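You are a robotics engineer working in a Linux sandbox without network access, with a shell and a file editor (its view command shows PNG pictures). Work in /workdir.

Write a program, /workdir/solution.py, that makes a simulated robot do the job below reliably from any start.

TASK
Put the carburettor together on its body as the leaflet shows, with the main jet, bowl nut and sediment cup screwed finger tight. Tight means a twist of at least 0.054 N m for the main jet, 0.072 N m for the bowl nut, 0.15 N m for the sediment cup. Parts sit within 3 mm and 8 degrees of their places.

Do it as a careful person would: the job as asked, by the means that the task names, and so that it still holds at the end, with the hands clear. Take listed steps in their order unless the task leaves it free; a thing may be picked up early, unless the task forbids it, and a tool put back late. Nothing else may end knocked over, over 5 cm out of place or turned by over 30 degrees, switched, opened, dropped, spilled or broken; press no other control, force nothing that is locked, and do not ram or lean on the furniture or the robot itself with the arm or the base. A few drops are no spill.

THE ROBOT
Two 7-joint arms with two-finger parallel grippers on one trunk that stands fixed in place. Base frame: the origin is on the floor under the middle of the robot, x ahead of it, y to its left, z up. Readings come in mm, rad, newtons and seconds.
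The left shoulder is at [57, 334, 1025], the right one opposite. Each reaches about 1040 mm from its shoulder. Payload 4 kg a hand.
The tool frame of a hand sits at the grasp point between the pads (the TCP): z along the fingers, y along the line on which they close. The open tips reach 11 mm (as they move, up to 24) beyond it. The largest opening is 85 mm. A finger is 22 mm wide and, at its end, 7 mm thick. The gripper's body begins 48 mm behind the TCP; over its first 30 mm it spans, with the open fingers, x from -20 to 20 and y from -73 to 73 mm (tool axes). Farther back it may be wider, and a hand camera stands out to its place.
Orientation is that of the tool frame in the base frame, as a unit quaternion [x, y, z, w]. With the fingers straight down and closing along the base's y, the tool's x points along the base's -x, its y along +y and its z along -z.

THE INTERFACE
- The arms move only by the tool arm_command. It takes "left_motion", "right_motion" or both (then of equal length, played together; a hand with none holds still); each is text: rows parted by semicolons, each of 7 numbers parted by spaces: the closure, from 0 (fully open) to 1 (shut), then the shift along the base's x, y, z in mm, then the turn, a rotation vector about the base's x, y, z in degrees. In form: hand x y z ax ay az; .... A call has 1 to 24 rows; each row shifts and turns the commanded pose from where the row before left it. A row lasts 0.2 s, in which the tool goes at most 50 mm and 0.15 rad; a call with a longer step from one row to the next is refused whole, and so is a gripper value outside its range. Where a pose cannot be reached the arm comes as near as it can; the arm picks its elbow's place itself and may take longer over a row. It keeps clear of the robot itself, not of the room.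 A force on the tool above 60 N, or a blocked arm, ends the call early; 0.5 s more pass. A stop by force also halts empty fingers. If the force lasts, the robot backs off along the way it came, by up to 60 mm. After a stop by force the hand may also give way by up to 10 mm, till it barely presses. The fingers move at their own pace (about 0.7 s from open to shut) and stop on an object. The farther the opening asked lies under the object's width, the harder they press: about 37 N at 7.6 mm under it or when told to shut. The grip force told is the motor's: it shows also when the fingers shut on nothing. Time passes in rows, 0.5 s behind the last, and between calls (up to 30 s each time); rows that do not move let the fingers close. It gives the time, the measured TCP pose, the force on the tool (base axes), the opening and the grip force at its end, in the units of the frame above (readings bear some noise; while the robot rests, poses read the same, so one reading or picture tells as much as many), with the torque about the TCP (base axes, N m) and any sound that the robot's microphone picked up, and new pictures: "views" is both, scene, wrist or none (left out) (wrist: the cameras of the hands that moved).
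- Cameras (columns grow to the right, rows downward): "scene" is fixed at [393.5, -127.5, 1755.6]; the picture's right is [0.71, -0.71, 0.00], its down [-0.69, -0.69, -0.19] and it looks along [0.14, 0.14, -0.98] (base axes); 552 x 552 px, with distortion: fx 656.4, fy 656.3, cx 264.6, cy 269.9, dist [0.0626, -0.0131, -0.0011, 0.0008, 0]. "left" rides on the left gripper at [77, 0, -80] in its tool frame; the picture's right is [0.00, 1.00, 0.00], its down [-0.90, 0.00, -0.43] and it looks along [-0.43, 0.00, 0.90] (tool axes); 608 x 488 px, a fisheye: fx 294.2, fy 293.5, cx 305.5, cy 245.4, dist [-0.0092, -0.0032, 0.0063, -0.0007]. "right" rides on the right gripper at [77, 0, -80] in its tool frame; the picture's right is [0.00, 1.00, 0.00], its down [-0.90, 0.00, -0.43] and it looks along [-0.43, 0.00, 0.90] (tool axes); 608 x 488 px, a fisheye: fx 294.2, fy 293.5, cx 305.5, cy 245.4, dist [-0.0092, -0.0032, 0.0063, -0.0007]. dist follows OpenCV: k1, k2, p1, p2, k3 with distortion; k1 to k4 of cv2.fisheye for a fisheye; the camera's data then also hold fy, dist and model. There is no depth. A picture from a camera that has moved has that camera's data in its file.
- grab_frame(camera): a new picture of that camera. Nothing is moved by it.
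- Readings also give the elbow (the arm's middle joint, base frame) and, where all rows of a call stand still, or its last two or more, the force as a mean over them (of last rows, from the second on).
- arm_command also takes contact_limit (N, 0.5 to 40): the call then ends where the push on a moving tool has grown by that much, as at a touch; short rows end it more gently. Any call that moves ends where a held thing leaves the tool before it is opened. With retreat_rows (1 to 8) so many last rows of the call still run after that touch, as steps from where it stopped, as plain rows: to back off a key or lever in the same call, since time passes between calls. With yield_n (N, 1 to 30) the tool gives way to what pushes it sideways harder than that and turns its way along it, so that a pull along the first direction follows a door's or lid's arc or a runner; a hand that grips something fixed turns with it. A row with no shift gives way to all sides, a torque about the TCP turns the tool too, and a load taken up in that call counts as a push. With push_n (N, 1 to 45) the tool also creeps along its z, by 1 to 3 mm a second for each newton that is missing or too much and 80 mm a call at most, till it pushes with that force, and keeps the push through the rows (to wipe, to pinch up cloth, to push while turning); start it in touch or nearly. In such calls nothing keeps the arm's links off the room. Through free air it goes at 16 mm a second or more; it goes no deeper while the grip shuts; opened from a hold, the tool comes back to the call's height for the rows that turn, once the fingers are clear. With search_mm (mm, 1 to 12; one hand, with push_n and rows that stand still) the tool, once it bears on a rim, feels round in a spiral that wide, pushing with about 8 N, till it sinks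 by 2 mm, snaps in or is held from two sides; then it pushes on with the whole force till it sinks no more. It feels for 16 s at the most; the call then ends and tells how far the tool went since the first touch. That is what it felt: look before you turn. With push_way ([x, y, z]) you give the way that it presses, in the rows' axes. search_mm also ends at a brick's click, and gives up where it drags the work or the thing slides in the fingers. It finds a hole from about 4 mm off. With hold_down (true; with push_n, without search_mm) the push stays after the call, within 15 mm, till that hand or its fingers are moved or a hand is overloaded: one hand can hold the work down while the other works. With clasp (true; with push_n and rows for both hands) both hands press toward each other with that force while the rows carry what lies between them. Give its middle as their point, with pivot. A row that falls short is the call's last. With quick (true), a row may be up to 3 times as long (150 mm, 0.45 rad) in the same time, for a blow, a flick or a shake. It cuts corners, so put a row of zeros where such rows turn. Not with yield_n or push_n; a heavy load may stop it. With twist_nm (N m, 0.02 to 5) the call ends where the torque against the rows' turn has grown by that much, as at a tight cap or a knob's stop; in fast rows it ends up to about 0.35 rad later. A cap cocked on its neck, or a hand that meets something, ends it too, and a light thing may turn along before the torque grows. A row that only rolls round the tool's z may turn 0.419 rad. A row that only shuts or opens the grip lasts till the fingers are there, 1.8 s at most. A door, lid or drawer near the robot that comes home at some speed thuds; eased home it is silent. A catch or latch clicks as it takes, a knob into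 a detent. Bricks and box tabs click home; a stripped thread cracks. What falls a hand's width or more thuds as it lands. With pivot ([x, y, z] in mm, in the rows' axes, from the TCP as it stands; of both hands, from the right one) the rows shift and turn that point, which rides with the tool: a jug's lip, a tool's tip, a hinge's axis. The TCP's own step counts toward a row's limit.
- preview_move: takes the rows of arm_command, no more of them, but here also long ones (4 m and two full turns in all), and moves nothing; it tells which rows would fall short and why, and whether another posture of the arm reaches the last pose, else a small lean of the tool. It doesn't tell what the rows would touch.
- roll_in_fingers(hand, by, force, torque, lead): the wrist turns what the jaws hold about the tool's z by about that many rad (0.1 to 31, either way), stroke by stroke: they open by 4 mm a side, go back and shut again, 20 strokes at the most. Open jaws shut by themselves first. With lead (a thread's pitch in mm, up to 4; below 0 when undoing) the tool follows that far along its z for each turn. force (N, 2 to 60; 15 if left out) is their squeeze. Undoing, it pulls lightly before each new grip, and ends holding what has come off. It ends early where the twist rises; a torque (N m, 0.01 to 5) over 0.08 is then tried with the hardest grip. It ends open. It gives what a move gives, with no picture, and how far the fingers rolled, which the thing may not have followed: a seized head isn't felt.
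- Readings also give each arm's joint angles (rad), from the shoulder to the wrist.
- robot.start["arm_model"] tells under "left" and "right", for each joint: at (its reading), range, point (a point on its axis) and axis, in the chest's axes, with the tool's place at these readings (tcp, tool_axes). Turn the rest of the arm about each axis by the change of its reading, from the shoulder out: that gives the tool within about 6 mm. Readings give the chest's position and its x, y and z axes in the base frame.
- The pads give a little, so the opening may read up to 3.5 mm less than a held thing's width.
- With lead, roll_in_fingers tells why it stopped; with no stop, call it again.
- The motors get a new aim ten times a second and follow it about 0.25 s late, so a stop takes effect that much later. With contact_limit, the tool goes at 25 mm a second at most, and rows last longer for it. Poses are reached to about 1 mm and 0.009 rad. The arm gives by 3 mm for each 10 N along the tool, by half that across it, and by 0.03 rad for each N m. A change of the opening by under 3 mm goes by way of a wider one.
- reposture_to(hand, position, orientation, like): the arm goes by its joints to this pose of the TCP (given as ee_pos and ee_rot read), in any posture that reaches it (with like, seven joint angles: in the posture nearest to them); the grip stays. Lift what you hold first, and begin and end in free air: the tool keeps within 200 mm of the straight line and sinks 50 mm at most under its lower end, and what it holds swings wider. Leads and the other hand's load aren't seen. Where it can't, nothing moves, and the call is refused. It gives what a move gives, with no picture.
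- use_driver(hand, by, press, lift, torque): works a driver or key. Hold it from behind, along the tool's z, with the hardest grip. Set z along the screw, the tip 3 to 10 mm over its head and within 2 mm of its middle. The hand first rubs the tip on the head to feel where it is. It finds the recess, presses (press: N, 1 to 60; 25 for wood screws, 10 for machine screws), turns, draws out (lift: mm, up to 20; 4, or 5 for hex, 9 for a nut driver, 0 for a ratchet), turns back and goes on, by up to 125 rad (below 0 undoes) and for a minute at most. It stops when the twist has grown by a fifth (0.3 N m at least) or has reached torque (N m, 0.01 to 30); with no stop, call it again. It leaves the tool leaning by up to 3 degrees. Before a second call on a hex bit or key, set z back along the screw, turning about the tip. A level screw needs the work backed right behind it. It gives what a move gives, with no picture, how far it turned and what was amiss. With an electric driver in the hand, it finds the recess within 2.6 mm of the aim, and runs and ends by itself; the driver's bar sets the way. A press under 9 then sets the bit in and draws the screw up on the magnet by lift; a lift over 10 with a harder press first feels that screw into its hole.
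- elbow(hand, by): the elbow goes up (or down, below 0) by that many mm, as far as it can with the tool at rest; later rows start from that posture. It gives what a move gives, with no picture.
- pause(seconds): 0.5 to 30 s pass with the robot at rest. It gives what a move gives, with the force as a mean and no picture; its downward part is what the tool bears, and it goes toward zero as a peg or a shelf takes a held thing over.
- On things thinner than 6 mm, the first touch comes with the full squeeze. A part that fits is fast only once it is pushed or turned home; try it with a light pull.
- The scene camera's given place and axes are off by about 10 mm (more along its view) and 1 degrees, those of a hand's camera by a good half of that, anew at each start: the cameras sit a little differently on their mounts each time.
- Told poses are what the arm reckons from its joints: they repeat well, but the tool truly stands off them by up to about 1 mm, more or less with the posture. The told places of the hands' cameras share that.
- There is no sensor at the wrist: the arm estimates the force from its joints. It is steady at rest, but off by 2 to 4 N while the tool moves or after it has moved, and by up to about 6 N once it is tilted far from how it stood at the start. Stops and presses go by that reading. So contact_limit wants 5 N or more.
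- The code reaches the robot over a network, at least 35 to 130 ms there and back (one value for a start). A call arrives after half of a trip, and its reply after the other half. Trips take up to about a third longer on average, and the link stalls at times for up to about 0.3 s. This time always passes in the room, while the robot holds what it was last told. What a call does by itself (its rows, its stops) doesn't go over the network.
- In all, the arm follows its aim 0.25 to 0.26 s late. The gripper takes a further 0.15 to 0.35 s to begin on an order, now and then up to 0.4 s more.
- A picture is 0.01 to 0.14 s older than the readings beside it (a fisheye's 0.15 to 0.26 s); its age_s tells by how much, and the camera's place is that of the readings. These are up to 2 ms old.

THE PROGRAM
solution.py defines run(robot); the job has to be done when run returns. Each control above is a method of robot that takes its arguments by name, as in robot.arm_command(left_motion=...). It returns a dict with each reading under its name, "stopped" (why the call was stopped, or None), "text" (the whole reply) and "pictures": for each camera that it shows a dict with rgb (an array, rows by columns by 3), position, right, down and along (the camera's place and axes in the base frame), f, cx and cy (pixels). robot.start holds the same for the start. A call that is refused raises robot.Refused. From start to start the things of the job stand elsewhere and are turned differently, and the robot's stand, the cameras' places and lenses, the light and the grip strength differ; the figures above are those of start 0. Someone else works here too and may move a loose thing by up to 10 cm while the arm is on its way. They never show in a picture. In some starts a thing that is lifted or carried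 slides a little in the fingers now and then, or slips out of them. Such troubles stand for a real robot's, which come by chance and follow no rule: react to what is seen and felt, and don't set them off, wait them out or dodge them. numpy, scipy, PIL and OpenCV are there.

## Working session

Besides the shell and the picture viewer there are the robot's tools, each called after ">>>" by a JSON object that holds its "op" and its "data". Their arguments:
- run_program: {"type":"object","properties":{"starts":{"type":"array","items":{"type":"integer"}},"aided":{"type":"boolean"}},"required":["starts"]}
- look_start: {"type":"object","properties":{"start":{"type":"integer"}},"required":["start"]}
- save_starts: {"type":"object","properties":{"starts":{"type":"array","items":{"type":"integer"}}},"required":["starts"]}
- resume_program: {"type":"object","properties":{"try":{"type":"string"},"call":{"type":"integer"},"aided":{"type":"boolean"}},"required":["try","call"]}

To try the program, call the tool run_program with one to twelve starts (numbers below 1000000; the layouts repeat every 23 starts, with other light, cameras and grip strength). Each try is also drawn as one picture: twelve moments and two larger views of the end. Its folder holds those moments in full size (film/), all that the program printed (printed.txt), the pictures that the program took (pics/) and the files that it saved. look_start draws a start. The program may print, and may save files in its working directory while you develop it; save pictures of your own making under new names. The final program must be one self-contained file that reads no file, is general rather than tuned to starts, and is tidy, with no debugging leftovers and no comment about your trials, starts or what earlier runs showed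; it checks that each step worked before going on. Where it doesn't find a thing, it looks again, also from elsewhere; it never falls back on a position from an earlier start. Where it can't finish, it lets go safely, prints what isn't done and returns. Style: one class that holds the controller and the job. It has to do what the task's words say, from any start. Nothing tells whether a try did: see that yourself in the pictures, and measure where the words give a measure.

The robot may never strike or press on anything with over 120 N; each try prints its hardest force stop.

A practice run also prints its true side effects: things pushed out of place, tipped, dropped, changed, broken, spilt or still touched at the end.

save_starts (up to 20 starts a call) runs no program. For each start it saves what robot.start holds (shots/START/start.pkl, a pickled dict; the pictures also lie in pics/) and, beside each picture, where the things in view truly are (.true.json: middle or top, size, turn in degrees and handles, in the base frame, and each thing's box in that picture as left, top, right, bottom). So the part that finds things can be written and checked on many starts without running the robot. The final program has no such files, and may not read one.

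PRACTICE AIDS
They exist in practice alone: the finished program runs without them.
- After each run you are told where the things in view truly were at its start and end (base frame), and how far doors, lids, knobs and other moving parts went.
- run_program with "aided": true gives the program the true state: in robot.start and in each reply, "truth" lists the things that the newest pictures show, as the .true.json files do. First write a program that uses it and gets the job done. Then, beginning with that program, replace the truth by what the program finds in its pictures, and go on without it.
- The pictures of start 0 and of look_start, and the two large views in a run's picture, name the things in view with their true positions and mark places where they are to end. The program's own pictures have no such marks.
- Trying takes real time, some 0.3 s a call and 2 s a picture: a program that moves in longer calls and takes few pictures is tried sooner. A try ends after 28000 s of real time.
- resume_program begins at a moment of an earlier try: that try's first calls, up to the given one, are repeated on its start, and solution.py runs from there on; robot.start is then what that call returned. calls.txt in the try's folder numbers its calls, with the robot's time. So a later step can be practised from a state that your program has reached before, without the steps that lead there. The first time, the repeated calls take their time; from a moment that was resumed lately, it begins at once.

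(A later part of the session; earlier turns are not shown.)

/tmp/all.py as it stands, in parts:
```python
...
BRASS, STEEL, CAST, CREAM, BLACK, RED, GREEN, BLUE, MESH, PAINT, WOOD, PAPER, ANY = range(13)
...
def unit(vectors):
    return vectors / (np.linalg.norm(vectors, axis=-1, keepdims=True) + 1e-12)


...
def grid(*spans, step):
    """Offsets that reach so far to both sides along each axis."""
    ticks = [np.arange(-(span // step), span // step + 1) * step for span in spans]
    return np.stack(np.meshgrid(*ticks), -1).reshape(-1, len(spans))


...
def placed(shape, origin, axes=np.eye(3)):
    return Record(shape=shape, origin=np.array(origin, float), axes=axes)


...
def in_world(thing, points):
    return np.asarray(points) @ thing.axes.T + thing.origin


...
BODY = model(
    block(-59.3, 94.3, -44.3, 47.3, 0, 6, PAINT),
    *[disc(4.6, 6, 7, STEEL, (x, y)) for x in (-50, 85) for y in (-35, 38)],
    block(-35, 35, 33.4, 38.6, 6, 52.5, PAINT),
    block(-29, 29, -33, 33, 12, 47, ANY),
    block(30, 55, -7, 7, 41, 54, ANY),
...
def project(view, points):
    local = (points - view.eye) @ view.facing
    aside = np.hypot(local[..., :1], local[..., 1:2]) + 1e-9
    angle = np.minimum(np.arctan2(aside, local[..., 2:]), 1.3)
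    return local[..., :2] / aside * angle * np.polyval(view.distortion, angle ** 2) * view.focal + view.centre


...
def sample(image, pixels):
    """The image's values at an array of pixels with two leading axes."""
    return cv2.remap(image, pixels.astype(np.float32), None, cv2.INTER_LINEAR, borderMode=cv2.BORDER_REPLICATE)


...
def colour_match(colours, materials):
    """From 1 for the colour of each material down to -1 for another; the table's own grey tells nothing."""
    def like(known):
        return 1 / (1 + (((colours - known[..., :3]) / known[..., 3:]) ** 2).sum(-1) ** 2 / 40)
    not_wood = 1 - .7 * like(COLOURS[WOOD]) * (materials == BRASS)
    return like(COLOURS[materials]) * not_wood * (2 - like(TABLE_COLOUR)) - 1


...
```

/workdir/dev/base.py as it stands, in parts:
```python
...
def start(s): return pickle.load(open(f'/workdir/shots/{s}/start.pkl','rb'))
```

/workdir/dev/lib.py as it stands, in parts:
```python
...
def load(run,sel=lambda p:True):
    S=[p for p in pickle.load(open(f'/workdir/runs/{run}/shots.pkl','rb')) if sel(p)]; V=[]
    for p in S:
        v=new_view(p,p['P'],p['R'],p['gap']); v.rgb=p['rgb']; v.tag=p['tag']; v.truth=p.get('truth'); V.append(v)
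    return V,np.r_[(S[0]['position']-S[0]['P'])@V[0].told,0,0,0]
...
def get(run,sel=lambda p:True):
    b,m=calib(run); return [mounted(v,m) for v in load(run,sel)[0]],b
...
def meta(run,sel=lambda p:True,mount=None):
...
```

```bash
cd /workdir && cat src/g_*.py; cat dev/harness.py
```

```text
    # ---- taking and carrying parts ----

    def seat_pose(self, name, grip, height, body=None):
        """The pose of the hand that holds a part upright over its seat, with its middle at this height."""
        body, spec = body or self.things['body'], PARTS[name]
        heading, lean = heading_and_lean(grip.axes.T)
        axes = turn((bearing(body.axes[:, 1]) - (180 if spec.keyed else heading)) * Z)
        if name in HOLDERS:
            # A thin part may tilt a little if the arm needs that to reach.
            axes = turn(np.clip(self.seat_lean(name) - lean, 0, 6) * body.axes[:, 0]) @ axes
        return holding(grip, in_world(body, [*spec.seat[:2], height]), axes)

    def seat_lean(self, name):
        spec = PARTS[name]
        return self.least_lean([spec.seat[0], spec.seat[1] - spec.ahead, spec.entry + spec.tips + 12])

    def fits_seat(self, name, grip, most_lean):
        """Whether a part in this grip can go straight to its seat."""
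        heading, lean = heading_and_lean(grip.axes.T)
        return (abs(lean) < most_lean + .5 and (not PARTS[name].keyed or abs(wrap(heading - 180)) < 25)
                and self.reachable(*self.seat_pose(name, grip, PARTS[name].entry + 10)))

    def landing(self, grip, width):
        """The fewest quarter turns off upright in which a gripped part can be set down, and the hand's axes for it."""
        for quarters in 0, 1, -1, 2:
            axes = turn(90 * quarters * grip.axes[1]) @ grip.axes.T
            foot = resting(grip.shape, np.zeros(2), self.table, axes @ grip.axes)
            if self.over_table(*holding(grip, foot.origin, foot.axes), width) > -.5 - .08 * width:
                return abs(quarters), axes
        return 3, self.axes

    def grasps(self, name, thing):
        """Ways to take a part, the handiest first: a cost, the hand's heading and lean, and the hold."""
        spec = PARTS[name]
        level = not 15 < tilt(thing) < 165
        headings = bearing(thing.axes[:, 0 if level else 2]) + np.array(spec.ways if level else (0, 180))
        azimuth = bearing(thing.origin - self.shoulder)
        lowest = min(0, thing.shape.points[:, 2].min() + .8)
        holds = [(0, spec.tips, spec.ahead, 0, True), (3, max(spec.tips, lowest), spec.ahead, 0, True)]
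        holds += [(8 + abs(ahead) + abs(raised), spec.tips + raised, ahead, deeper, False)
                  for raised in (-6, -3, 0, 3, 6) for ahead in (0, -4, 4, -8, 8)
                  for deeper in ((0,) if level else (0, 2, 4, 6)) if name not in HOLDERS]
        return sorted((cost + (tilt(thing) < 15) * abs(lean) + abs(wrap(heading - azimuth)) / 40, heading, lean, side, *hold)
                      for heading in headings for lean in LEANS for cost, *hold in holds
                      for side in {spec.aside, -spec.aside})

    def choose_grasp(self, name, thing):
        """The cost of the best grip to take a part in, that grip, and whether it suits the seat."""
        spec = PARTS[name]
        most_lean = self.seat_lean(name) + spec.leeway
        waist = thing.shape.points[np.linalg.norm(thing.shape.points[:, :2], axis=1) > spec.width / 2 - 1.2, 2]
        waist = np.arange(waist.min(), waist.max(), .25)[:, None] * Z
        points = self.obstacles(name)
        points = points[np.linalg.norm(points - thing.origin, axis=1) < 350]
        points = np.vstack([points[::5], points[np.linalg.norm(points - thing.origin, axis=1) < 45], np.zeros(3)])
        best = np.inf, None, None
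        for cost, heading, lean, side, tips, ahead, deeper, usual in self.grasps(name, thing):
            if cost >= best[0]:
                break
            axes = hand_axes(heading, lean)
            tcp = in_world(thing, tips * Z) - axes @ [ahead, side, fingertip(spec.width) - deeper]
            lacking = .7 - self.over_table(tcp, axes, spec.width)
            if abs(lean) > 15 and lacking > 0:
                tcp += lacking / axes[2, 0] * axes[:, 0]
                cost += 100 * (name in HOLDERS)
            grip = grip_on(thing, tcp, axes)
            spine = in_world(grip, waist)
            within_pads = np.minimum(11 - abs(spine[:, 0]), fingertip(spec.width) - spine[:, 2])
            overlap = (within_pads > 0).sum() / 4
            if self.over_table(tcp, axes, spec.width) < .35 or overlap < min(3.5, len(waist) / 12):
                continue
            cost += 15 * sum(np.linalg.norm(turn_between(axes, failed)) < 8 for _, failed in self.failures)
            direct = name == 'hinge pin' or usual and self.fits_seat(name, grip, most_lean)
            if not direct:
                quarters = self.landing(grip, spec.width)[0]
                cost += 40 + 2 * max(0, 6 - overlap) + 12 * max(0, 3 - within_pads.max())
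                cost += 70 * quarters + abs(lean) * (quarters >= round(tilt(thing) / 90) > 0)
            poses = [(tcp - back * axes[:, 2], axes) for back in (0, 12, 25)] + [(tcp + 25 * Z, axes)]
            if cost < best[0] and all(self.reachable(*pose) for pose in poses):
                room = min(self.room(*pose, gap, points) for pose, gap in
                           [(poses[0], spec.width), (poses[3], spec.width)] + [(pose, spec.width + PLAY) for pose in poses[:3]])
                cost += 5 * max(0, 4 - room)
                if room > .4 and cost < best[0]:
                    best = cost, grip, direct
        return best

    def pick(self, name, grip):
        thing, spec, others = self.things[name], PARTS[name], self.others(name)
        tcp, axes = holding(grip, thing.origin, thing.axes)
        depths = in_world(grip, grip.shape.points)[:, 2] - fingertip(spec.width)
        back = 8 - depths.min()
        self.travel(tcp - (back + 12) * axes[:, 2], axes)
        self.open_to(spec.width + PLAY)
        self.move(tcp - back * axes[:, 2], axes)
        views = [self.picture()]
        thing = refine(thing, views, others, [1, 1, 0, 0, 0, 2])
        if merit(thing, views, others)[0] < .6 * spec.sign:
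            raise Mishap('it has been moved')
        tcp, axes = holding(grip, thing.origin, thing.axes)
        if self.feel_to(tcp, axes) > 2.5:
            raise Mishap('the fingers met something')
        if np.linalg.norm((tcp - self.tcp)[:2]) > .5:
            self.move(np.r_[tcp[:2], self.tcp[2]])
        if depths.min() > -3 and np.ptp(grip.shape.points[:, 2]) < 4:
            # A flat part is only caught by fingertips that stand on what it lies on.
            self.feel_to(self.tcp - 5 * Z)
        self.open_to(spec.squeeze)
        self.note(self.robot.pause(seconds=.5))
        if not spec.slipped < self.gap < spec.width + 3:
            raise Mishap('the fingers missed it')
        del self.things[name]
        self.held, self.grip, self.glimpses = name, grip_on(thing, self.tcp, self.axes), []
        self.grip.origin[1] = grip.origin[1]
        spine = self.grip.axes[:, 2]
        self.grip.axes = turn(np.degrees(np.cross(spine, unit(spine * [1, 0, 1])))) @ self.grip.axes
        if name == 'hinge pin':
            self.grip.axes = hand_axes(180, self.seat_lean(name)).T
        self.first_grip = self.grip
        self.move(self.tcp + 6 * Z, pace=2)
        self.move(self.tcp + 19 * Z, pace=7)

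    def see_grip(self):
        """Learns from one more picture how the part sits in the fingers; returns that picture."""
        spec, view = PARTS[self.held], self.picture()
        latest = [from_hand(view, self.others())]
        slack = np.array([.3, .1, 2, spec.sag, spec.sag, 1] if spec.aside else [.12, .1, .05, .1, spec.sag, 1])
        if self.glimpses:
            fits = [refine(self.grip, latest, [], slack + [1, 0, 0, 0, 0, 0])]
            fits += [refine(shifted(self.grip, np.r_[0, 0, along, 0, pitch, 0]), latest, [], slack + [1, 0, 2, 0, 5, 0],
                            count=120) for along in range(-6, 13, 3) for pitch in (-15, 0, 15)]
            edges, colours = np.hstack([scores(fit, latest, count=200) for fit in fits])
            merits = (edges + colours) * (colours > colours[0] - .01)
            crept = merits[0] > spec.sign and abs(fits[0].origin - self.grip.origin)[0] > 1.3
            if crept or merits.max() > max(spec.sign, merits[0] + .1):
                self.grip = fits[merits.argmax()]
                raise Mishap('it has slid in the fingers')
        self.glimpses += latest
        self.grip = refine(self.first_grip, self.glimpses, [], slack)
        return view

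    def set_down(self):
        """Puts the held part on a free place in easy reach, as near to upright as the grip allows."""
        grip, attitude = self.grip, self.landing(self.grip, self.gap)[1]
        heading = heading_and_lean(attitude)[0]
        points, body = self.obstacles()[::5], self.things['body']
        options = []
        for point in in_world(body, grid(380, 100, 0, step=20.) + [17, -70, 0]):
            space = np.linalg.norm((points - point)[:, :2], axis=1).min() - grip.shape.radius
            cost = (max(0, 50 - space) * 3 + np.linalg.norm((point - self.tcp)[:2]) / 10
                    + max(0, -90 - in_thing(body, point)[1]) / 3
                    + max(0, abs(np.linalg.norm((point - self.shoulder)[:2]) - 490) - 130))
            options += [(cost + abs(abs(roll) - 90) / 3, point, roll) for roll in range(-150, 151, 30) if space > 15]
        for _, point, roll in sorted(options, key=lambda option: option[0]):
            axes = turn((bearing(point - self.shoulder) + roll - heading) * Z) @ attitude
            thing = resting(grip.shape, point, self.table, axes @ grip.axes)
            tcp = holding(grip, thing.origin, thing.axes)[0]
            if all(self.reachable(place, axes) and self.room(place, axes, self.gap + PLAY, points) > 10
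                   for place in (tcp, tcp + 25 * Z, tcp - 30 * axes[:, 2])):
                break
        else:
            raise Mishap('there is no place to put it down')
        self.travel(tcp + 25 * Z, axes)
        self.feel_to(tcp - 8 * Z, axes)
        self.release(PLAY)
        self.move(self.tcp - 30 * axes[:, 2], pace=6)

    def release(self, play):
        self.let_go()
        self.open_to(self.gap + play)

    def fetch(self, name):
        """Gets a part into a grip that suits its seat, putting it down in between if need be."""
        for _ in range(TRIES):
            self.locate(name)
            ends = [self.things[name]]
            if PARTS[name].reversible and tilt(ends[0]) > 15:
                ends.append(shifted(ends[0], np.r_[0, 0, 0, 180 * X], ends[0].axes))
            (_, grip, direct), self.things[name] = min(((self.choose_grasp(name, end), end) for end in ends),
                                                       key=lambda option: option[0][0])
            self.failures.append((ends[0].origin, self.things[name].axes @ grip.axes.T if grip else np.eye(3)))
            if grip is None:
                raise Mishap('the hand cannot get at it')
            self.handled.add(name)
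            self.pick(name, grip)
            self.failures.pop()
            self.see_grip()
            if direct:
                return
            self.set_down()
        raise Mishap('it will not stand')

    # ---- putting parts in ----

    def sway_down(self):
        """Works a lightly held ring over its boss, so that an edge that hangs on the top comes free."""
        start, forward = self.tcp, self.things['body'].axes[:, 1]
        for along, down in (0, 2.5), (-1.5, 2.5), (-1.5, 3.5), (1.5, 3.5), (1.5, 5), (0, 5):
            self.move(start + along * forward - down * Z)

    def insert(self, name):
        """Lowers the held part into its seat as far as the fingers can take it."""
        spec, body = PARTS[name], self.things['body']
        self.travel(*self.seat_pose(name, self.grip, spec.entry + HOVER))
        for attempt, offset in enumerate([0 * X, 0 * X, .7 * X, -.7 * X, .7 * Y, -.7 * Y]):
            for height in (8, 1.2) if attempt == 0 else (1.2,):
                view = self.see_grip()
                covers = self.others('body') + [carried(self.grip, self.tcp, self.axes)]
                body = refine(body, [view], covers, [1, 1, 0, 0, 0, 0], count=900)
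                tcp, axes = self.seat_pose(name, self.grip, spec.entry + height, body)
                if self.feel_to(tcp + offset, axes) > 2.5:
                    raise Mishap('it met something over its seat')
            foot = in_world(self.grip, self.grip.shape.points[:, 2].min() * Z)
            self.steer(tcp + offset, axes, foot * [not spec.aside, not spec.aside, 1], spec.within)
            if name == 'cup seal':
                self.sway_down()
            if spec.floor:
                depth = self.over_table(self.tcp, self.axes, self.gap) - spec.floor
                short = self.feel_to(self.tcp - depth * Z) if depth > .7 else 0
            else:
                self.feel_to(self.tcp - (spec.entry + 3.2 - spec.rest) * Z)
                short = carried(self.grip, self.tcp, self.axes).origin[2] - self.table - spec.rest
            if short < spec.give:
                return
            self.move(np.r_[self.tcp[:2], tcp[2] + 1], pace=4)
        raise Mishap('it does not go in')

    def roll(self, name, turns):
        """Rolls a part along its thread, keeping the fingers on its axis; returns what stopped that, if anything."""
        spec = PARTS[name]
        axis = self.tcp + fingertip(spec.width) * self.axes[:, 2]
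        for _ in range(int(abs(turns) / 2) + 1):
            reply = self.robot.roll_in_fingers(hand='right', by=np.copysign(4 * np.pi, turns), force=15,
                                               torque=1.7 * spec.twist, lead=np.copysign(spec.pitch, turns))
            self.note(reply)
            self.closure = float(np.clip(1 - self.gap / 85, 0, 1))
            reason = reply['text'].split('fingers rolled')[-1].partition('stopped:')[2]
            if reason:
                return reason
            self.move(np.r_[(axis - fingertip(spec.width) * self.axes[:, 2])[:2], self.tcp[2]])
        return ''

    def tighten(self, name):
        """Turns a part on with the hardest grip until the fingers slip; returns whether it stood against them."""
        spec = PARTS[name]
        for stroke in range(TRIES):
            self.spin(np.degrees(self.state['right_joint angles'][6]) - 40, pace=20)
            self.open_to(0)
            self.note(self.robot.pause(seconds=.5))
            gaps = [self.gap]
            stood = self.spin(23, twist_nm=spec.twist + .03)
            # The corners of a hexagon that stays put force the fingers apart.
            while len(gaps) < 5 and self.gap < min(gaps) + .7:
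                gaps.append(self.gap)
                self.spin(14)
            slipped = self.gap >= min(gaps) + .7
            self.open_to(spec.width + PLAY)
            if slipped or stood and stroke:
                return True
        return False

    def screw(self, name):
        """Screws the held part down until it is tight, and feels whether it is all the way down."""
        spec = PARTS[name]
        self.let_go()
        tcp, axes = self.tcp, self.axes
        depth = proud = spec.rest - spec.seat[2]
        for _ in range(TRIES):
            stopped = self.roll(name, 1.2 * proud / spec.pitch + 1)
            tight = self.tighten(name) or 'twist' in stopped or 'too hard' in stopped
            self.move(self.tcp + 25 * Z, pace=7)
            proud = self.touch(np.add(spec.seat, [3, -2, SHAPES[name].points[:, 2].max()]))
            self.things[name].origin[2] = self.table + spec.seat[2] + proud
            if not -2 < proud < depth - 1:
                raise Mishap('its thread did not catch')
            if tight and proud < 1.5:
                return
            self.open_to(spec.width + PLAY)
            self.travel(tcp + 25 * Z, axes)
            self.feel_to(tcp - (depth - proud) * Z, axes)
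        raise Mishap('it does not get tight')

    def seated(self, name):
        """Whether pictures show the part in its seat; if it is stuck above that, it is noted so."""
        spec, body, others = PARTS[name], self.things['body'], self.others(name)
        seat = placed(SHAPES[name], in_world(body, spec.seat), body.axes @ turn(-90 * Z))
        views = []
        for roll in -70, 70, 0:
            if name == 'emulsion tube':
                # Only its brass end shows, at the bottom of the post's bore.
                view = self.look(in_world(body, 80 * Z), roll + 70, 30, 70)
                colours = sample(view.colours, project(view, in_world(seat, grid(1, 1, 0, step=.5) + 10 * Z))[None])
                worth, stuck = colour_match(colours, BRASS).mean(), (-1, None)
            else:
                views.append(self.look(seat.origin, roll, 10, 70, name=name))
                fits = [refine(shifted(seat, np.r_[rise * Z, 0, 0, 0]), views, others, slack) for rise, slack in (
                    (0, [.5, .5, .3, 1, 1, 2]), (5, [1, 1, 2, 5, 5, 5]), (10, [1, 1, 2, 5, 5, 5]))]
                worth = merit(fits[0], views, others)[0]
                stuck = best_of([(merit(fit, views, others)[0], fit) for fit in fits[1:]])
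            self.report(name, worth, stuck, seat, views)
            if name == 'hinge pin':
                stuck = stuck[0] - .1, stuck[1]
            if worth > max(spec.sign, stuck[0] - .1) and (len(views) != 1 or worth > max(spec.sign, stuck[0]) + .1):
                self.things[name] = seat
                return True
        if stuck[0] > max(LIKELY, worth + .1):
            self.things[name] = stuck[1]
        return False

    def assemble(self, name):
        """Puts one part in and makes sure of it."""
        spec, last = PARTS[name], self.things.get(name)
        if last and not spec.pitch and np.linalg.norm((in_thing(self.things['body'], last.origin) - spec.seat)[:2]) < 15:
            if self.seated(name):
                return
        self.fetch(name)
        self.insert(name)
        if spec.pitch:
            self.screw(name)
            self.things[name] = placed(SHAPES[name], in_world(self.things['body'], spec.seat))
            return
        self.release(4 if spec.floor else 8)
        self.move(self.tcp + 35 * Z, pace=7)
        if not self.seated(name):
            raise Mishap('it is not in its seat')

    def recover(self):
        """After a mishap: puts down what the hand holds, and gets it clear."""
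        for _ in range(TRIES):
            try:
                if self.held is None:
                    self.open_to(self.gap + 4)
                    self.move(self.tcp - 30 * self.axes[:, 2], pace=7)
                else:
                    self.move(self.tcp + 25 * Z * (self.tcp[2] < self.table + 150), pace=7)
                    self.set_down()
                return
            except (Mishap, self.robot.Refused) as mishap:
                print(f'While making room: {mishap}')

    def persist(self, what, deed, *arguments):
        """Whether a deed succeeds within a few tries."""
        self.failures = []
        for _ in range(2 * TRIES):
            try:
                deed(*arguments)
                return True
            except (Mishap, self.robot.Refused) as mishap:
                print(f'{what}: {mishap}')
                self.recover()
            except Lost as loss:
                print(f'{what}: {loss}')
                break
        return False

    def prepare(self):
        self.things = {}
        self.find_body()
        self.survey()

    def run(self):
        self.park_left_hand()
        left = list(PARTS)
        if self.persist('survey', self.prepare):
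            while left and self.persist(left[0], self.assemble, left[0]):
                left.pop(0)
        self.move(self.tcp + 80 * Z)
        print('Not put in: ' + ', '.join(left) if left else 'The carburettor is together.')


def run(robot):
    Assembly(robot).run()

MAXM=6
import sys, pickle, time, traceback, re
np.set_printoptions(precision=2, suppress=True, linewidth=200)
def snap(t): return (t.origin.copy(), t.axes.copy())
class Proxy:
    def __init__(s, robot, job): s.r=robot; s.job=job; s.start=robot.start; s.Refused=robot.Refused; s.n=0
    def __getattr__(s, name):
        def call(**kw):
            j=s.job
            if j.meta and 'things' not in j.meta[-1]: j.flush()
            r=getattr(s.r,name)(**kw); s.n+=1
            for t in r.get('truth') or []: j.T[t['name']]=t
            if name!='grab_frame':
                rows=kw.get('right_motion','').count(';')+1; tx=r['text']
                extra=' | '.join(l for l in tx.split('\n') if not l.startswith(('left_','right_','right joints','chest','time_s','stopped: None')) and l.strip())
                R=Rotation.from_quat(r['right_ee_rot']).as_matrix()
                print('   #%d %.0f'%(s.n,r['time_s']),name[:5],rows,'cl' if 'contact_limit' in kw else '',np.array(r['right_ee_pos']),np.round(heading_and_lean(R),1),'F',np.array(r['right_wrist_force']),'Tz',r['right_ft_torque'][2],'g',r['right_finger_gap'],r['right_finger_force'],extra[:170])
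            else:
                p=dict(r['pictures']['right']); p.pop('rgb'); j.meta.append(dict(p,n=s.n,P=j.tcp,R=j.axes,gap=j.gap,stack='/'.join(f.name for f in traceback.extract_stack()[-7:-3] if f.name not in('w','<listcomp>')),part=j.part,truth=dict(j.T)))
            return r
        return call
class Dev(Assembly):
    def flush(s):
        s.meta[-1].update(things={k:snap(t) for k,t in s.things.items()},held=s.held,grip=s.grip and snap(s.grip),mount=s.mount); pickle.dump(s.meta,open('meta.pkl','wb'))
    def vs(s,name,t):
        T=s.T.get(name)
        return '%s at %s tilt %.0f'%(name,t.origin,tilt(t))+(' | err %s true tilt %s'%((t.origin-T['centre']).round(1),T['tilt']) if T else '')
    def report(s,name,worth,stuck,seat,views):
        print('SEAT %s %.2f stuck %.2f'%(name,worth,stuck[0]),stuck[1] and (stuck[1].origin-seat.origin,round(tilt(stuck[1]))),'| true',name in s.T and (in_thing(s.things['body'],np.array(s.T[name]['centre'],float))-PARTS[name].seat,s.T[name]['tilt']))
    def feel_to(s,*a,**k):
        r=Assembly.feel_to(s,*a,**k)
        if s.held and s.state['stopped'] and s.tcp[2]>s.table+70:
            z=carried(s.grip,s.tcp,s.axes).origin[2]-s.table; print('= bears',s.held,'%.1f'%z,'short %.1f'%(z-PARTS[s.held].rest if PARTS[s.held].rest else r))
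        return r
    def checkpoint(s,name):
        pickle.dump(dict(n=s.robot.n,name=name,things={k:snap(t) for k,t in s.things.items()},v={k:v for k,v in vars(s).items() if k not in('things','robot','views','meta','grip','first_grip','held','glimpses','park_left_hand','find_body','survey')}),open('ck_%s.pkl'%name.replace(' ','_'),'wb'))
        print('CHECKPOINT',name,s.robot.n,'cpu %.0f real %.0f'%(time.process_time(),time.time()-s.t0))
    def persist(s,name,*a):
        if s.skip and name!=s.skip: return True
        s.skip=None
        s.part=name; s.checkpoint(name)
        if s.stop==name: raise SystemExit
        return Assembly.persist(s,name,*a)
    def recover(s):
        s.mishaps=getattr(s,'mishaps',0)+1
        if s.mishaps>MAXM: raise SystemExit
        print('> recover'); Assembly.recover(s)
def trace(name,show):
    f=getattr(Assembly,name,None)
    if not f: return
    def w(s,*a,**k):
        print('>',name,*[x for x in a if isinstance(x,str)]) if show is None else 0
        try: r=f(s,*a,**k)
        except Mishap:
            if name=='see_grip' and s.held: print('= SLID',s.grip.origin,np.round(s.grip.axes[:,2]*57.3,1)[:2],s.vs(s.held,carried(s.grip,s.tcp,s.axes)))
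            raise
        if show: print('=',name,show(s,a,r))
        return r
    setattr(Dev,name,w)
for n in 'locate','pick','set_down','insert','screw','seated','look_over': trace(n,None)
trace('fit',lambda s,a,r:'%.2f '%r[0]+s.vs(a[0],r[1]))
trace('touch',lambda s,a,r:'%s %.2f'%(a[0],r))
trace('roll',lambda s,a,r:'%s %s'%(a,r))
trace('tighten',lambda s,a,r:'%s %s'%(a[0],r))
trace('spot_body',lambda s,a,r:'%.2f %s'%(r[0],r[1] and r[1].origin))
trace('spot_leaflet',lambda s,a,r:'%.2f %s true %s'%(r[0],in_world(r[1],[0,96,133]),s.T.get('carburettor leaflet',{}).get('centre')))
trace('survey',lambda s,a,r:'%s %s table %.2f missing %s'%(s.things['body'].origin,s.mount,s.table,[n for n in SHAPES if n not in s.things]))
trace('choose_grasp',lambda s,a,r:'%s cost %.0f direct %s %s'%(a[0],r[0],r[2],r[1] and (r[1].origin,np.round(heading_and_lean(r[1].axes.T)))))
trace('see_grip',lambda s,a,r:'%s %s merit %.2f '%(s.grip.origin,np.round(s.grip.axes[:,2]*57.3,1)[:2],merit(s.grip,s.glimpses[-1:])[0])+s.vs(s.held,carried(s.grip,s.tcp,s.axes)))
def run(robot):
    out=sys.stdout; sys.stdout=open('log.txt','w',buffering=1)
    s=Dev.__new__(Dev); s.meta=[]; s.T={}; s.part=None; s.skip=None
    try:
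        if RESUME and robot.start['time_s']>1:
            c=pickle.load(open(RESUME,'rb')); vars(s).update(c['v']); s.robot=Proxy(robot,s); s.robot.n=c['n']; s.held=s.grip=None; s.views=[]
            sh={**SHAPES,'body':BODY,'leaflet':LEAFLET}; s.things={k:placed(sh[k],*v) for k,v in c['things'].items()}
            s.skip=c['name']; s.park_left_hand=lambda:None
        else: s.__init__(Proxy(robot,s))
        s.stop=STOP; s.t0=time.time(); print('BEGIN',time.strftime('%H:%M:%S')); s.run()
    except SystemExit: pass
    except Exception: traceback.print_exc(file=sys.stdout); print('CRASH',traceback.format_exc()[-300:],file=out)
    if s.meta and 'things' not in s.meta[-1]: s.flush()
    print('END cpu %.0f real %.0f'%(time.process_time(),time.time()-s.t0))
```

```bash
cd /workdir && cat dev/lib.py; cat dev/sum.sh; cat dev/lg.sh; ls runs | tail -22; python3 -c "
import pickle
s=pickle.load(open('shots/0/start.pkl','rb')); print(s['arm_model']['right']['range'])"
```

```text
import pickle,json,sys,time,glob,os
from sheet import sheet,draw
import base
exec(compile(''.join(open(f).read() for f in sorted(glob.glob('/workdir/src/[a-g]_*.py'))),'/tmp/all.py','exec'))
open('/tmp/all.py','w').write(''.join(open(f).read() for f in sorted(glob.glob('/workdir/src/[a-g]_*.py'))))
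np.set_printoptions(precision=2,suppress=True,linewidth=170)
YAW45=(0,1,2,3,5,10,12,13,14,17,22)
def rough(k):
    B=json.load(open('/workdir/dev/bodies.json')); B['0']=[692,26]; B['8']=[406,-571]; B['19']=[456,-172]
    Rb=turn((-45 if k in YAW45 else -90)*Z); return placed(BODY,np.r_[B[str(k)][:2],740]-Rb@[17.5,1.3,0],Rb)
def load(run,sel=lambda p:True):
    S=[p for p in pickle.load(open(f'/workdir/runs/{run}/shots.pkl','rb')) if sel(p)]; V=[]
    for p in S:
        v=new_view(p,p['P'],p['R'],p['gap']); v.rgb=p['rgb']; v.tag=p['tag']; v.truth=p.get('truth'); V.append(v)
    return V,np.r_[(S[0]['position']-S[0]['P'])@V[0].told,0,0,0]
def overlay(v,things,centre,half,n=400,others=(),count=400):
    c=project(v,np.array(centre,float)); r=half*294/np.linalg.norm(v.eye-centre); k=n/(2*r)
    im=cv2.warpAffine(v.rgb,np.float32([[k,0,(r-c[0])*k],[0,k,(r-c[1])*k]]),(n,n),flags=cv2.INTER_CUBIC)
    for t in things:
        e=shown(t,v,others,count)[0]
        if len(e): draw(im,(project(v,in_world(t,e[:,:3]))-c+r)*k,(255,0,255))
    return im
def calib(run):
    f=f'/workdir/runs/{run}/cal.pkl'; k=int(run.split('start')[1])%23
    if not os.path.exists(f):
        V,m=load(run,lambda p:p['tag'] in('body','survey')); b,m=calibrate(rough(k),V[:6],m); b,m=calibrate(b,V,m)
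        pickle.dump((b.origin,b.axes,m),open(f,'wb'))
    o,a,m=pickle.load(open(f,'rb')); return placed(BODY,o,a),m
def get(run,sel=lambda p:True):
    b,m=calib(run); return [mounted(v,m) for v in load(run,sel)[0]],b
def tru(v,name=None):
    for t in v.truth or []:
        if t['name']==(name or v.tag): return t
RUNS=[os.path.basename(r) for r in sorted(glob.glob('/workdir/runs/02[789]_*'))]
def truthing(t):
    n=t['name']; c=np.array(t['centre'],float); R=turn(t['yaw']*Z)
    if n=='float': R=turn((t['yaw']-90)*Z)
    if n=='hinge pin': R=R@turn(90*Z)
    if n=='carburettor leaflet': return placed(LEAFLET,np.r_[c[:2],740]-R@[0,96,0],R)
    if 'board' in n or 'rest' in n: c[2]=740
    return placed(SHAPES[n],c,R)
def alltruth(V):
    T={}
    for v in V:
        for t in v.truth or []: T.setdefault(t['name'],t)
    return T
def starttruth(k):
    T={}
    for c in ['scene','left','right']:
        for t in json.load(open(f'/workdir/shots/{k%23}/pics/000_{c}.true.json'))['things']: T[t['name']]=t
    return T
RUNS=[r for r in RUNS if r<'029']
SH={**SHAPES,'body':BODY,'leaflet':LEAFLET}
def meta(run,sel=lambda p:True,mount=None):
    M=pickle.load(open(f'/workdir/runs/{run}/meta.pkl','rb')); V=[]
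    F=sorted(glob.glob(f'/workdir/runs/{run}/pics/*_right.png'),key=lambda f:int(os.path.basename(f).split('_')[0]))[-len(M):]
    for p,f in zip(M,F):
        if not sel(p): continue
        p['rgb']=cv2.imread(f)[:,:,::-1].copy()
        v=mounted(new_view(p,p['P'],p['R'],p['gap']),M[-1]['mount'] if mount is None else mount); v.rgb=p['rgb']; v.p=p; v.n=p['n']
        v.things={k:placed(SH[k],*t) for k,t in p.get('things',{}).items()}; V.append(v)
    return V
def whole(v,things,count=600):
    im=v.rgb.copy()
    for t in things:
        e=shown(t,v,things,count)[0]
        for u in project(v,in_world(t,e[:,:3])).round().astype(int): im[u[1],u[0]]=(255,0,255)
    return im
#!/bin/bash
# short digest of runs
for r in "$@"; do echo "== $r $(head -1 $r/log.txt) $(tail -1 $r/log.txt)"; awk '/= survey/,0' $r/log.txt | awk '
/^CHECKPOINT/ {sub(/CHECKPOINT /,""); sub(/ cpu.*/,""); printf "\n%s:", $0; next}
/^= survey/ {sub(/.*table/,"table"); printf "%s", $0; next}
/^= fit/ {f=$3; next}
/^= choose_grasp/ {match($0,/cost [a-z0-9]+ direct [A-Za-z]+/); s=substr($0,RSTART+5,RLENGTH-5); sub(/ direct True/,"",s); sub(/ direct False/,"R",s); printf " [%s c%s]", f, s; next}
/^= see_grip/ {match($0,/merit -?[0-9.]+/); printf " g%s", substr($0,RSTART+6,RLENGTH-6); next}
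/^= bears/ {printf " short%s", $NF; next}
/^SEAT/ {match($0,/-?[0-9.]+ stuck -?[0-9.]+/); s=substr($0,RSTART,RLENGTH); sub(/ stuck /,"/",s); printf " S%s", s; next}
/^= roll/ {printf " roll:%s", ($0~/twist/)?"twist":($0~/too hard/)?"hard"$(NF-2):$0; next}
/^= tighten/ {printf " T:%s", $NF; next}
/^= touch/ {printf " h%s", $NF; next}
/^> look_over/ {printf " o"; next}
/^   #.*(heard|stopped in row.*(60|blocked|left the))/ {match($0,/(heard|stopped).*/); printf " <%s %s>", $1, substr($0,RSTART,60); next}
/^(   #|>|END|= )/ {next}
{printf " !!%s!!", $0}'; echo; done
#!/bin/bash
# lg.sh run from to : compact log between call numbers
awk -v a=$2 -v b=$3 '/^   #/{n=substr($1,2)+0} n>=a&&n<=b' /workdir/runs/$1/log.txt | grep -v "pause 1\|^> look_over\|^> locate" | sed -E 's/ +/ /g; s/\[ /[/g; s/ \]/]/g; s/arm_c //; s/ Tz -?[0-9.]+//; s/stopped in row ([0-9]+) \(right hand\): (.{0,28}).*/STOP\1 \2/; s/emulsion //g; s/float needle/needle/g' | { if [ -n "$4" ]; then grep -v "^ #[0-9]* [0-9]* [0-9]* \[.*[0-9] *$"; else cat; fi; } | cut -c1-150
028_start20
028_start9
029_start13
029_start18
030_start13
030_start4
031_start2
031_start7
032_start0
032_start15
032_start16
032_start9
033_start1
033_start10
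033_start11
033_start15
033_start17
033_start19
033_start3
033_start5
033_start6
033_start8
[[-3.05433, 3.05433], [-2.19911, 2.19911], [-3.05433, 3.05433], [0.03491, 2.53073], [-3.05433, 3.05433], [-2.04204, 2.04204], [-3.05433, 3.05433]]
```

```bash
cd /workdir/dev && cat > t1.py <<'E'
from lib import *
for run in sorted(os.listdir('/workdir/runs')):
    if run<'029' or not os.path.exists(f'/workdir/runs/{run}/meta.pkl'): continue
    try: V=meta(run,lambda p:p['part']=='emulsion tube' and 'seated' in p['stack'] or p['part']=='survey' and 'look_over' not in p['stack'] and 'find_body' not in p['stack'])
    except Exception as e: print(run,e); continue
    M=pickle.load(open(f'/workdir/runs/{run}/meta.pkl','rb'))
    if 'body' not in M[-1].get('things',{}): continue
    body=placed(BODY,*M[-1]['things']['body']); out=[]
    for v in V:
        pts=in_world(body,grid(1,1,0,step=.5)+74*Z)
        d=unit(v.eye-pts.mean(0)); ang=np.degrees(np.arccos(d[2]))
        c=sample(v.colours,project(v,pts)[None])[0]
        r,b,g=np.exp(c[:,0]+c[:,2]),np.exp(c[:,1]+c[:,2]),np.exp(c[:,2])
        y=(r+g)/2-b
        if v.p['part']=='survey' and ang>32: continue
        out.append('%s(%.0f° y%.2f rel%.2f g%.2f m%.2f)'%('E' if v.p['part']=='survey' else 'T',ang,y.mean(),(y/g).mean(),g.mean(),colour_match(c[None],BRASS).mean()))
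    print(run,' '.join(out))
E
python3 t1.py
```

```text
029_start13 
029_start18 
030_start13 E(14° y0.04 rel0.08 g0.49 m-0.45) E(19° y0.03 rel0.19 g0.25 m-0.63) E(18° y0.02 rel0.16 g0.19 m-0.67) E(22° y0.02 rel0.08 g0.36 m-0.58) T(5° y0.73 rel0.60 g1.23 m0.85)
030_start4 E(6° y0.02 rel0.08 g0.23 m-0.63) E(21° y0.02 rel0.12 g0.25 m-0.67) E(19° y0.02 rel0.13 g0.27 m-0.68) E(24° y0.03 rel0.07 g0.48 m-0.58) T(6° y0.65 rel0.61 g1.08 m0.87)
031_start2 E(14° y0.04 rel0.06 g0.68 m-0.56) E(20° y0.03 rel0.15 g0.29 m-0.58) E(15° y0.03 rel0.20 g0.17 m-0.63) E(24° y0.03 rel0.06 g0.54 m-0.57) T(3° y0.84 rel0.61 g1.36 m0.81)
031_start7 E(17° y0.04 rel0.11 g0.47 m-0.39) E(6° y0.06 rel0.26 g0.25 m-0.19) E(20° y0.04 rel0.20 g0.25 m-0.56) E(19° y0.04 rel0.19 g0.31 m-0.55) E(23° y0.04 rel0.12 g0.43 m-0.47) E(31° y0.04 rel0.06 g0.90 m-0.55) T(5° y0.53 rel0.61 g0.86 m0.89)
032_start0 E(13° y0.06 rel0.13 g0.46 m-0.29) E(18° y0.04 rel0.28 g0.18 m-0.60) E(15° y0.03 rel0.32 g0.13 m-0.64) E(21° y0.03 rel0.14 g0.29 m-0.45) T(4° y0.77 rel0.51 g1.52 m0.75)
032_start15 E(30° y0.05 rel0.04 g1.03 m-0.62) E(3° y0.03 rel0.10 g0.31 m-0.47) E(15° y0.03 rel0.20 g0.16 m-0.60) E(9° y0.02 rel0.13 g0.16 m-0.64) E(16° y0.02 rel0.14 g0.20 m-0.58) T(0° y0.61 rel0.61 g1.01 m0.88)
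032_start16 E(28° y0.03 rel0.03 g1.13 m-0.59) E(3° y0.04 rel0.21 g0.20 m-0.43) E(19° y0.03 rel0.21 g0.22 m-0.61) E(14° y0.04 rel0.28 g0.15 m-0.55) E(18° y0.04 rel0.18 g0.24 m-0.41) T(9° y0.42 rel0.60 g0.71 m0.88)
032_start9 E(19° y0.04 rel0.06 g0.72 m-0.55) E(3° y0.04 rel0.10 g0.44 m-0.33) E(19° y0.03 rel0.19 g0.23 m-0.61) E(13° y0.04 rel0.30 g0.14 m-0.56) E(20° y0.03 rel0.09 g0.33 m-0.49) T(2° y0.83 rel0.56 g1.48 m0.82)
033_start1 E(13° y0.05 rel0.15 g0.38 m-0.29) E(21° y0.03 rel0.22 g0.23 m-0.60) E(17° y0.03 rel0.20 g0.17 m-0.62) E(23° y0.04 rel0.15 g0.37 m-0.46) T(3° y0.80 rel0.53 g1.51 m0.78)
033_start10 E(14° y0.03 rel0.05 g0.54 m-0.55) E(19° y0.02 rel0.11 g0.24 m-0.65) E(13° y0.03 rel0.26 g0.14 m-0.61) E(18° y0.02 rel0.11 g0.27 m-0.53) T(1° y0.82 rel0.57 g1.43 m0.84)
033_start11 E(31° y0.06 rel0.18 g0.32 m-0.17) E(24° y0.03 rel0.05 g0.64 m-0.61) E(9° y0.02 rel0.04 g0.40 m-0.53) E(18° y0.02 rel0.12 g0.25 m-0.63) E(18° y0.03 rel0.17 g0.24 m-0.60) E(24° y0.03 rel0.07 g0.58 m-0.55) T(5° y0.82 rel0.60 g1.35 m0.83)
033_start15 E(30° y0.04 rel0.04 g1.01 m-0.63) E(3° y0.03 rel0.09 g0.31 m-0.48) E(15° y0.03 rel0.20 g0.16 m-0.63) E(9° y0.03 rel0.21 g0.12 m-0.67) E(15° y0.02 rel0.15 g0.18 m-0.61) T(1° y0.76 rel0.59 g1.28 m0.84)
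033_start17 E(13° y0.05 rel0.10 g0.54 m-0.42) E(20° y0.03 rel0.15 g0.37 m-0.57) E(20° y0.03 rel0.15 g0.37 m-0.60) E(24° y0.03 rel0.12 g0.40 m-0.52) T(5° y0.01 rel0.05 g0.25 m-0.60) T(5° y0.02 rel0.08 g0.24 m-0.58) T(5° y0.01 rel0.05 g0.28 m-0.56)
033_start19 E(23° y0.04 rel0.05 g0.82 m-0.61) E(8° y0.05 rel0.09 g0.54 m-0.38) E(15° y0.04 rel0.34 g0.13 m-0.62) E(11° y0.04 rel0.35 g0.14 m-0.59) E(17° y0.04 rel0.21 g0.31 m-0.44) T(2° y0.50 rel0.64 g0.77 m0.83)
033_start3 E(13° y-0.16 rel-0.24 g0.65 m-0.87) E(20° y-0.00 rel-0.00 g0.74 m-0.74) E(18° y0.06 rel0.06 g0.93 m-0.57) E(23° y-0.01 rel-0.01 g1.05 m-0.72)
033_start5 E(14° y0.02 rel0.05 g0.50 m-0.54) E(19° y0.02 rel0.18 g0.21 m-0.68) E(20° y0.03 rel0.19 g0.26 m-0.63) E(22° y0.03 rel0.09 g0.32 m-0.54) T(5° y0.85 rel0.58 g1.45 m0.82)
033_start6 E(30° y0.04 rel0.03 g1.08 m-0.63) E(8° y0.04 rel0.10 g0.47 m-0.47) E(14° y0.04 rel0.30 g0.13 m-0.58) E(8° y0.02 rel0.21 g0.10 m-0.75) E(16° y0.03 rel0.22 g0.16 m-0.58) T(8° y0.16 rel0.83 g0.20 m-0.68) T(2° y0.46 rel0.28 g1.65 m0.04) T(3° y0.43 rel0.25 g1.76 m-0.07) T(9° y0.13 rel0.81 g0.16 m-0.70) T(2° y0.56 rel0.33 g1.68 m0.20) T(2° y0.51 rel0.30 g1.73 m0.07)
033_start8 E(3° y0.01 rel0.04 g0.33 m-0.61) E(21° y0.02 rel0.09 g0.31 m-0.68) E(19° y0.02 rel0.13 g0.26 m-0.65) E(22° y0.02 rel0.06 g0.44 m-0.61) T(7° y0.62 rel0.61 g1.01 m0.88)
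```

```bash
cd /workdir && grep -n "set_down" runs/033_start17/log.txt | head; grep -n "short\|clear of\|itself" runs/033_start17/log.txt | grep "#" | cut -c1-330 | head -8; for r in runs/03[1-3]_*; do grep -H "itself\|collid\|fell short\|falls short" $r/log.txt | cut -c1-300 | head -2; done
```

```text
193:> set_down
284:> set_down
209:   #122 258 arm_c 23  [172.8 345.2 788.5] [27.7 -0.1] F [-2.7  0.2  1.3] Tz -0.02 g 60.5 0.0 right hand out of reach, approached as far as the arm can: row 12 (row 12: the arm would meet the robot's body; short by 20.0 mm and 0.122 rad)
211:   #124 261 arm_c 10  [189.7 339.7 787.1] [23.7  6. ] F [-2.7  0.6  0.7] Tz -0.09 g 16.8 0.0 right hand out of reach, approached as far as the arm can: row 2 (row 2: the arm would meet the other arm; short by 18.0 mm and 0.14 rad)
227:   #136 280 arm_c 19  [359.1 404.3 788.2] [18.3 39.9] F [-2.3  0.8  1.2] Tz -0.25 g 59.6 0.0 right hand out of reach, approached as far as the arm can: row 14 (row 14: the arm would meet the other arm; short by 7.0 mm and 0.052 rad)
229:   #138 282 arm_c 7  [358.9 404.6 787.3] [18.5 39.9] F [-2.1  0.9  2.2] Tz -0.2 g 16.4 0.1 right hand out of reach, approached as far as the arm can: row 1 (row 1: the arm would meet the other arm; short by 18.0 mm and 0.087 rad)
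237:   #145 300 arm_c 5  [359.6 402.6 787.5] [18.  39.9] F [-1.1  2.5  2.1] Tz -0.37 g 20.4 0.1 right hand out of reach, approached as far as the arm can: row 1 (row 1: the arm would meet the other arm; short by 6.0 mm and 0.0 rad)
285:   #186 362 arm_c 24  [344.9 444.7 786.1] [30.  40.5] F [-1.9  2.1  1.6] Tz -0.35 g 6.1 19.6 right hand out of reach, approached as far as the arm can: row 20 (row 20: the arm would meet the other arm; short by 11.0 mm and 0.07 rad)
286:   #187 363 arm_c 6  [345.2 444.4 785.7] [30.1 40.6] F [-1.8  1.5  0.7] Tz -0.18 g 6.1 20.0 right hand out of reach, approached as far as the arm can: row 1 (row 1: the arm would meet the other arm; short by 28.0 mm and 0.122 rad)
294:   #195 396 arm_c 5  [345.4 440.5 785.3] [29.  40.9] F [-2.3  2.   0.9] Tz -0.2 g 16.8 0.1 right hand out of reach, approached as far as the arm can: row 1 (row 1: the arm would meet the other arm; short by 6.0 mm and 0.0 rad)
```

```bash
cd /workdir && ls runs/033_start17 runs/033_start17/film | head -50
```

```text
runs/033_start17:
calls.txt
ck_emulsion_tube.pkl
ck_survey.pkl
film
film.png
log.txt
meta.pkl
pics
printed.txt
solution.py

runs/033_start17/film:
00_0s.png
01_24s.png
02_52s.png
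03_114s.png
04_147s.png
05_222s.png
06_280s.png
07_352s.png
08_448s.png
09_611s.png
10_781s.png
11_958s.png
```

View /workdir/runs/033_start17/film.png

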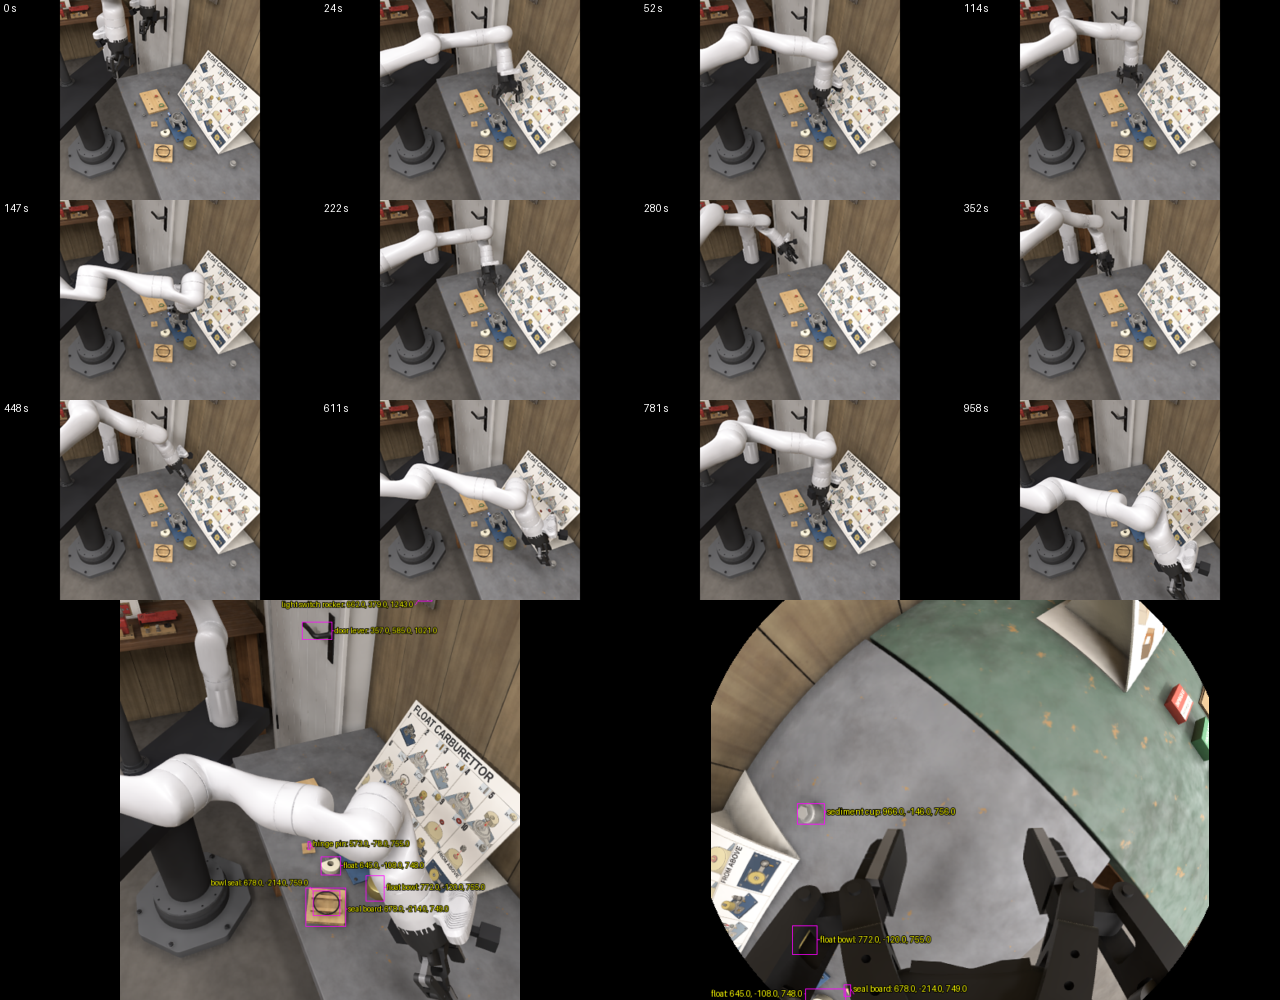

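```bash
cd /workdir && grep -h "^SEAT" runs/03[1-3]_*/log.txt | grep -v tube | sed -E 's/SEAT ([a-z ]+) (-?[0-9.]+) stuck (-?[0-9.]+) .*/\1|\2\/\3/' | awk -F'|' '{a[$1]=a[$1]" "$2} END{for(k in a) print k":"a[k]}'; grep -h "^SEAT bowl seal" runs/033_start15/log.txt | cut -c1-200
```

```text
float needle: 0.26/0.26 0.27/0.27 0.28/0.30 0.32/0.21 0.27/0.26 0.28/0.33 0.21/0.25 0.24/0.22 0.26/0.30 0.26/0.27 0.24/0.26 0.24/0.18 0.29/0.25 0.24/0.22 0.32/0.29 0.30/0.29 0.25/0.25 0.22/0.21 0.27/0.26 0.24/0.26
fuel strainer: 0.36/0.38 0.39/0.38 0.41/0.41 0.40/0.40 0.40/0.40 0.39/0.38 0.36/0.34 0.35/0.36 0.36/0.39 0.34/0.36 0.40/0.40 0.39/0.38 0.35/0.35 0.33/0.34 0.34/0.37 0.34/0.39 0.36/0.35 0.37/0.38
hinge pin: 0.26/0.29 0.25/0.27 0.29/0.17 0.25/0.26 0.23/0.23 0.25/0.23 0.21/0.22 0.18/0.27 0.18/0.25 0.23/0.16 0.23/0.21 0.27/0.29 0.26/0.24 0.21/0.23 0.20/0.21 0.25/0.22 0.23/0.24
float bowl: 0.47/0.49 0.45/0.44 0.46/0.46 0.41/0.43 0.43/0.46 0.42/0.41 0.45/0.46 0.43/0.39 0.49/0.48 0.45/0.43 0.47/0.47 0.43/0.43 0.47/0.48 0.42/0.39 0.44/0.45 0.44/0.43 0.47/0.44 0.42/0.41
bowl seal: 0.60/0.60 0.57/0.56 0.56/0.57 0.56/0.57 0.55/0.55 0.52/0.51 0.57/0.57 0.54/0.55 0.56/0.57 0.54/0.52 0.56/0.55 0.54/0.53 0.57/0.57 0.54/0.54 0.27/0.45 0.33/0.38 0.56/0.57 0.56/0.57
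fibre washer: 0.56/0.58 0.52/0.53 0.57/0.57 0.50/0.51 0.57/0.58 0.50/0.50 0.56/0.57 0.55/0.55 0.57/0.58 0.55/0.55 0.56/0.57 0.53/0.53 0.58/0.59 0.54/0.54 0.58/0.58 0.58/0.57 0.58/0.59 0.52/0.52
cup seal: 0.54/0.53 0.48/0.45 0.48/0.46 0.45/0.42 0.49/0.49 0.40/0.45 0.51/0.50 0.45/0.42 0.48/0.46 0.43/0.43 0.53/0.53 0.45/0.42 0.49/0.48 0.47/0.45 0.47/0.47 0.42/0.41
float: 0.56/0.55 0.53/0.53 0.55/0.55 0.52/0.52 0.56/0.61 0.51/0.52 0.54/0.55 0.52/0.52 0.50/0.49 0.50/0.50 0.54/0.53 0.52/0.51 0.59/0.60 0.54/0.55 0.54/0.58 0.51/0.54 0.48/0.45 0.51/0.51 0.57/0.57 0.54/0.55
SEAT bowl seal 0.27 stuck 0.45 (array([ 0.65,  0.5 , 10.94]), 7) | true (array([-0.72, -1.87,  4.04]), 7)
SEAT bowl seal 0.33 stuck 0.38 (array([0.92, 0.08, 6.59]), 1) | true (array([-0.72, -1.87,  4.04]), 7)
```

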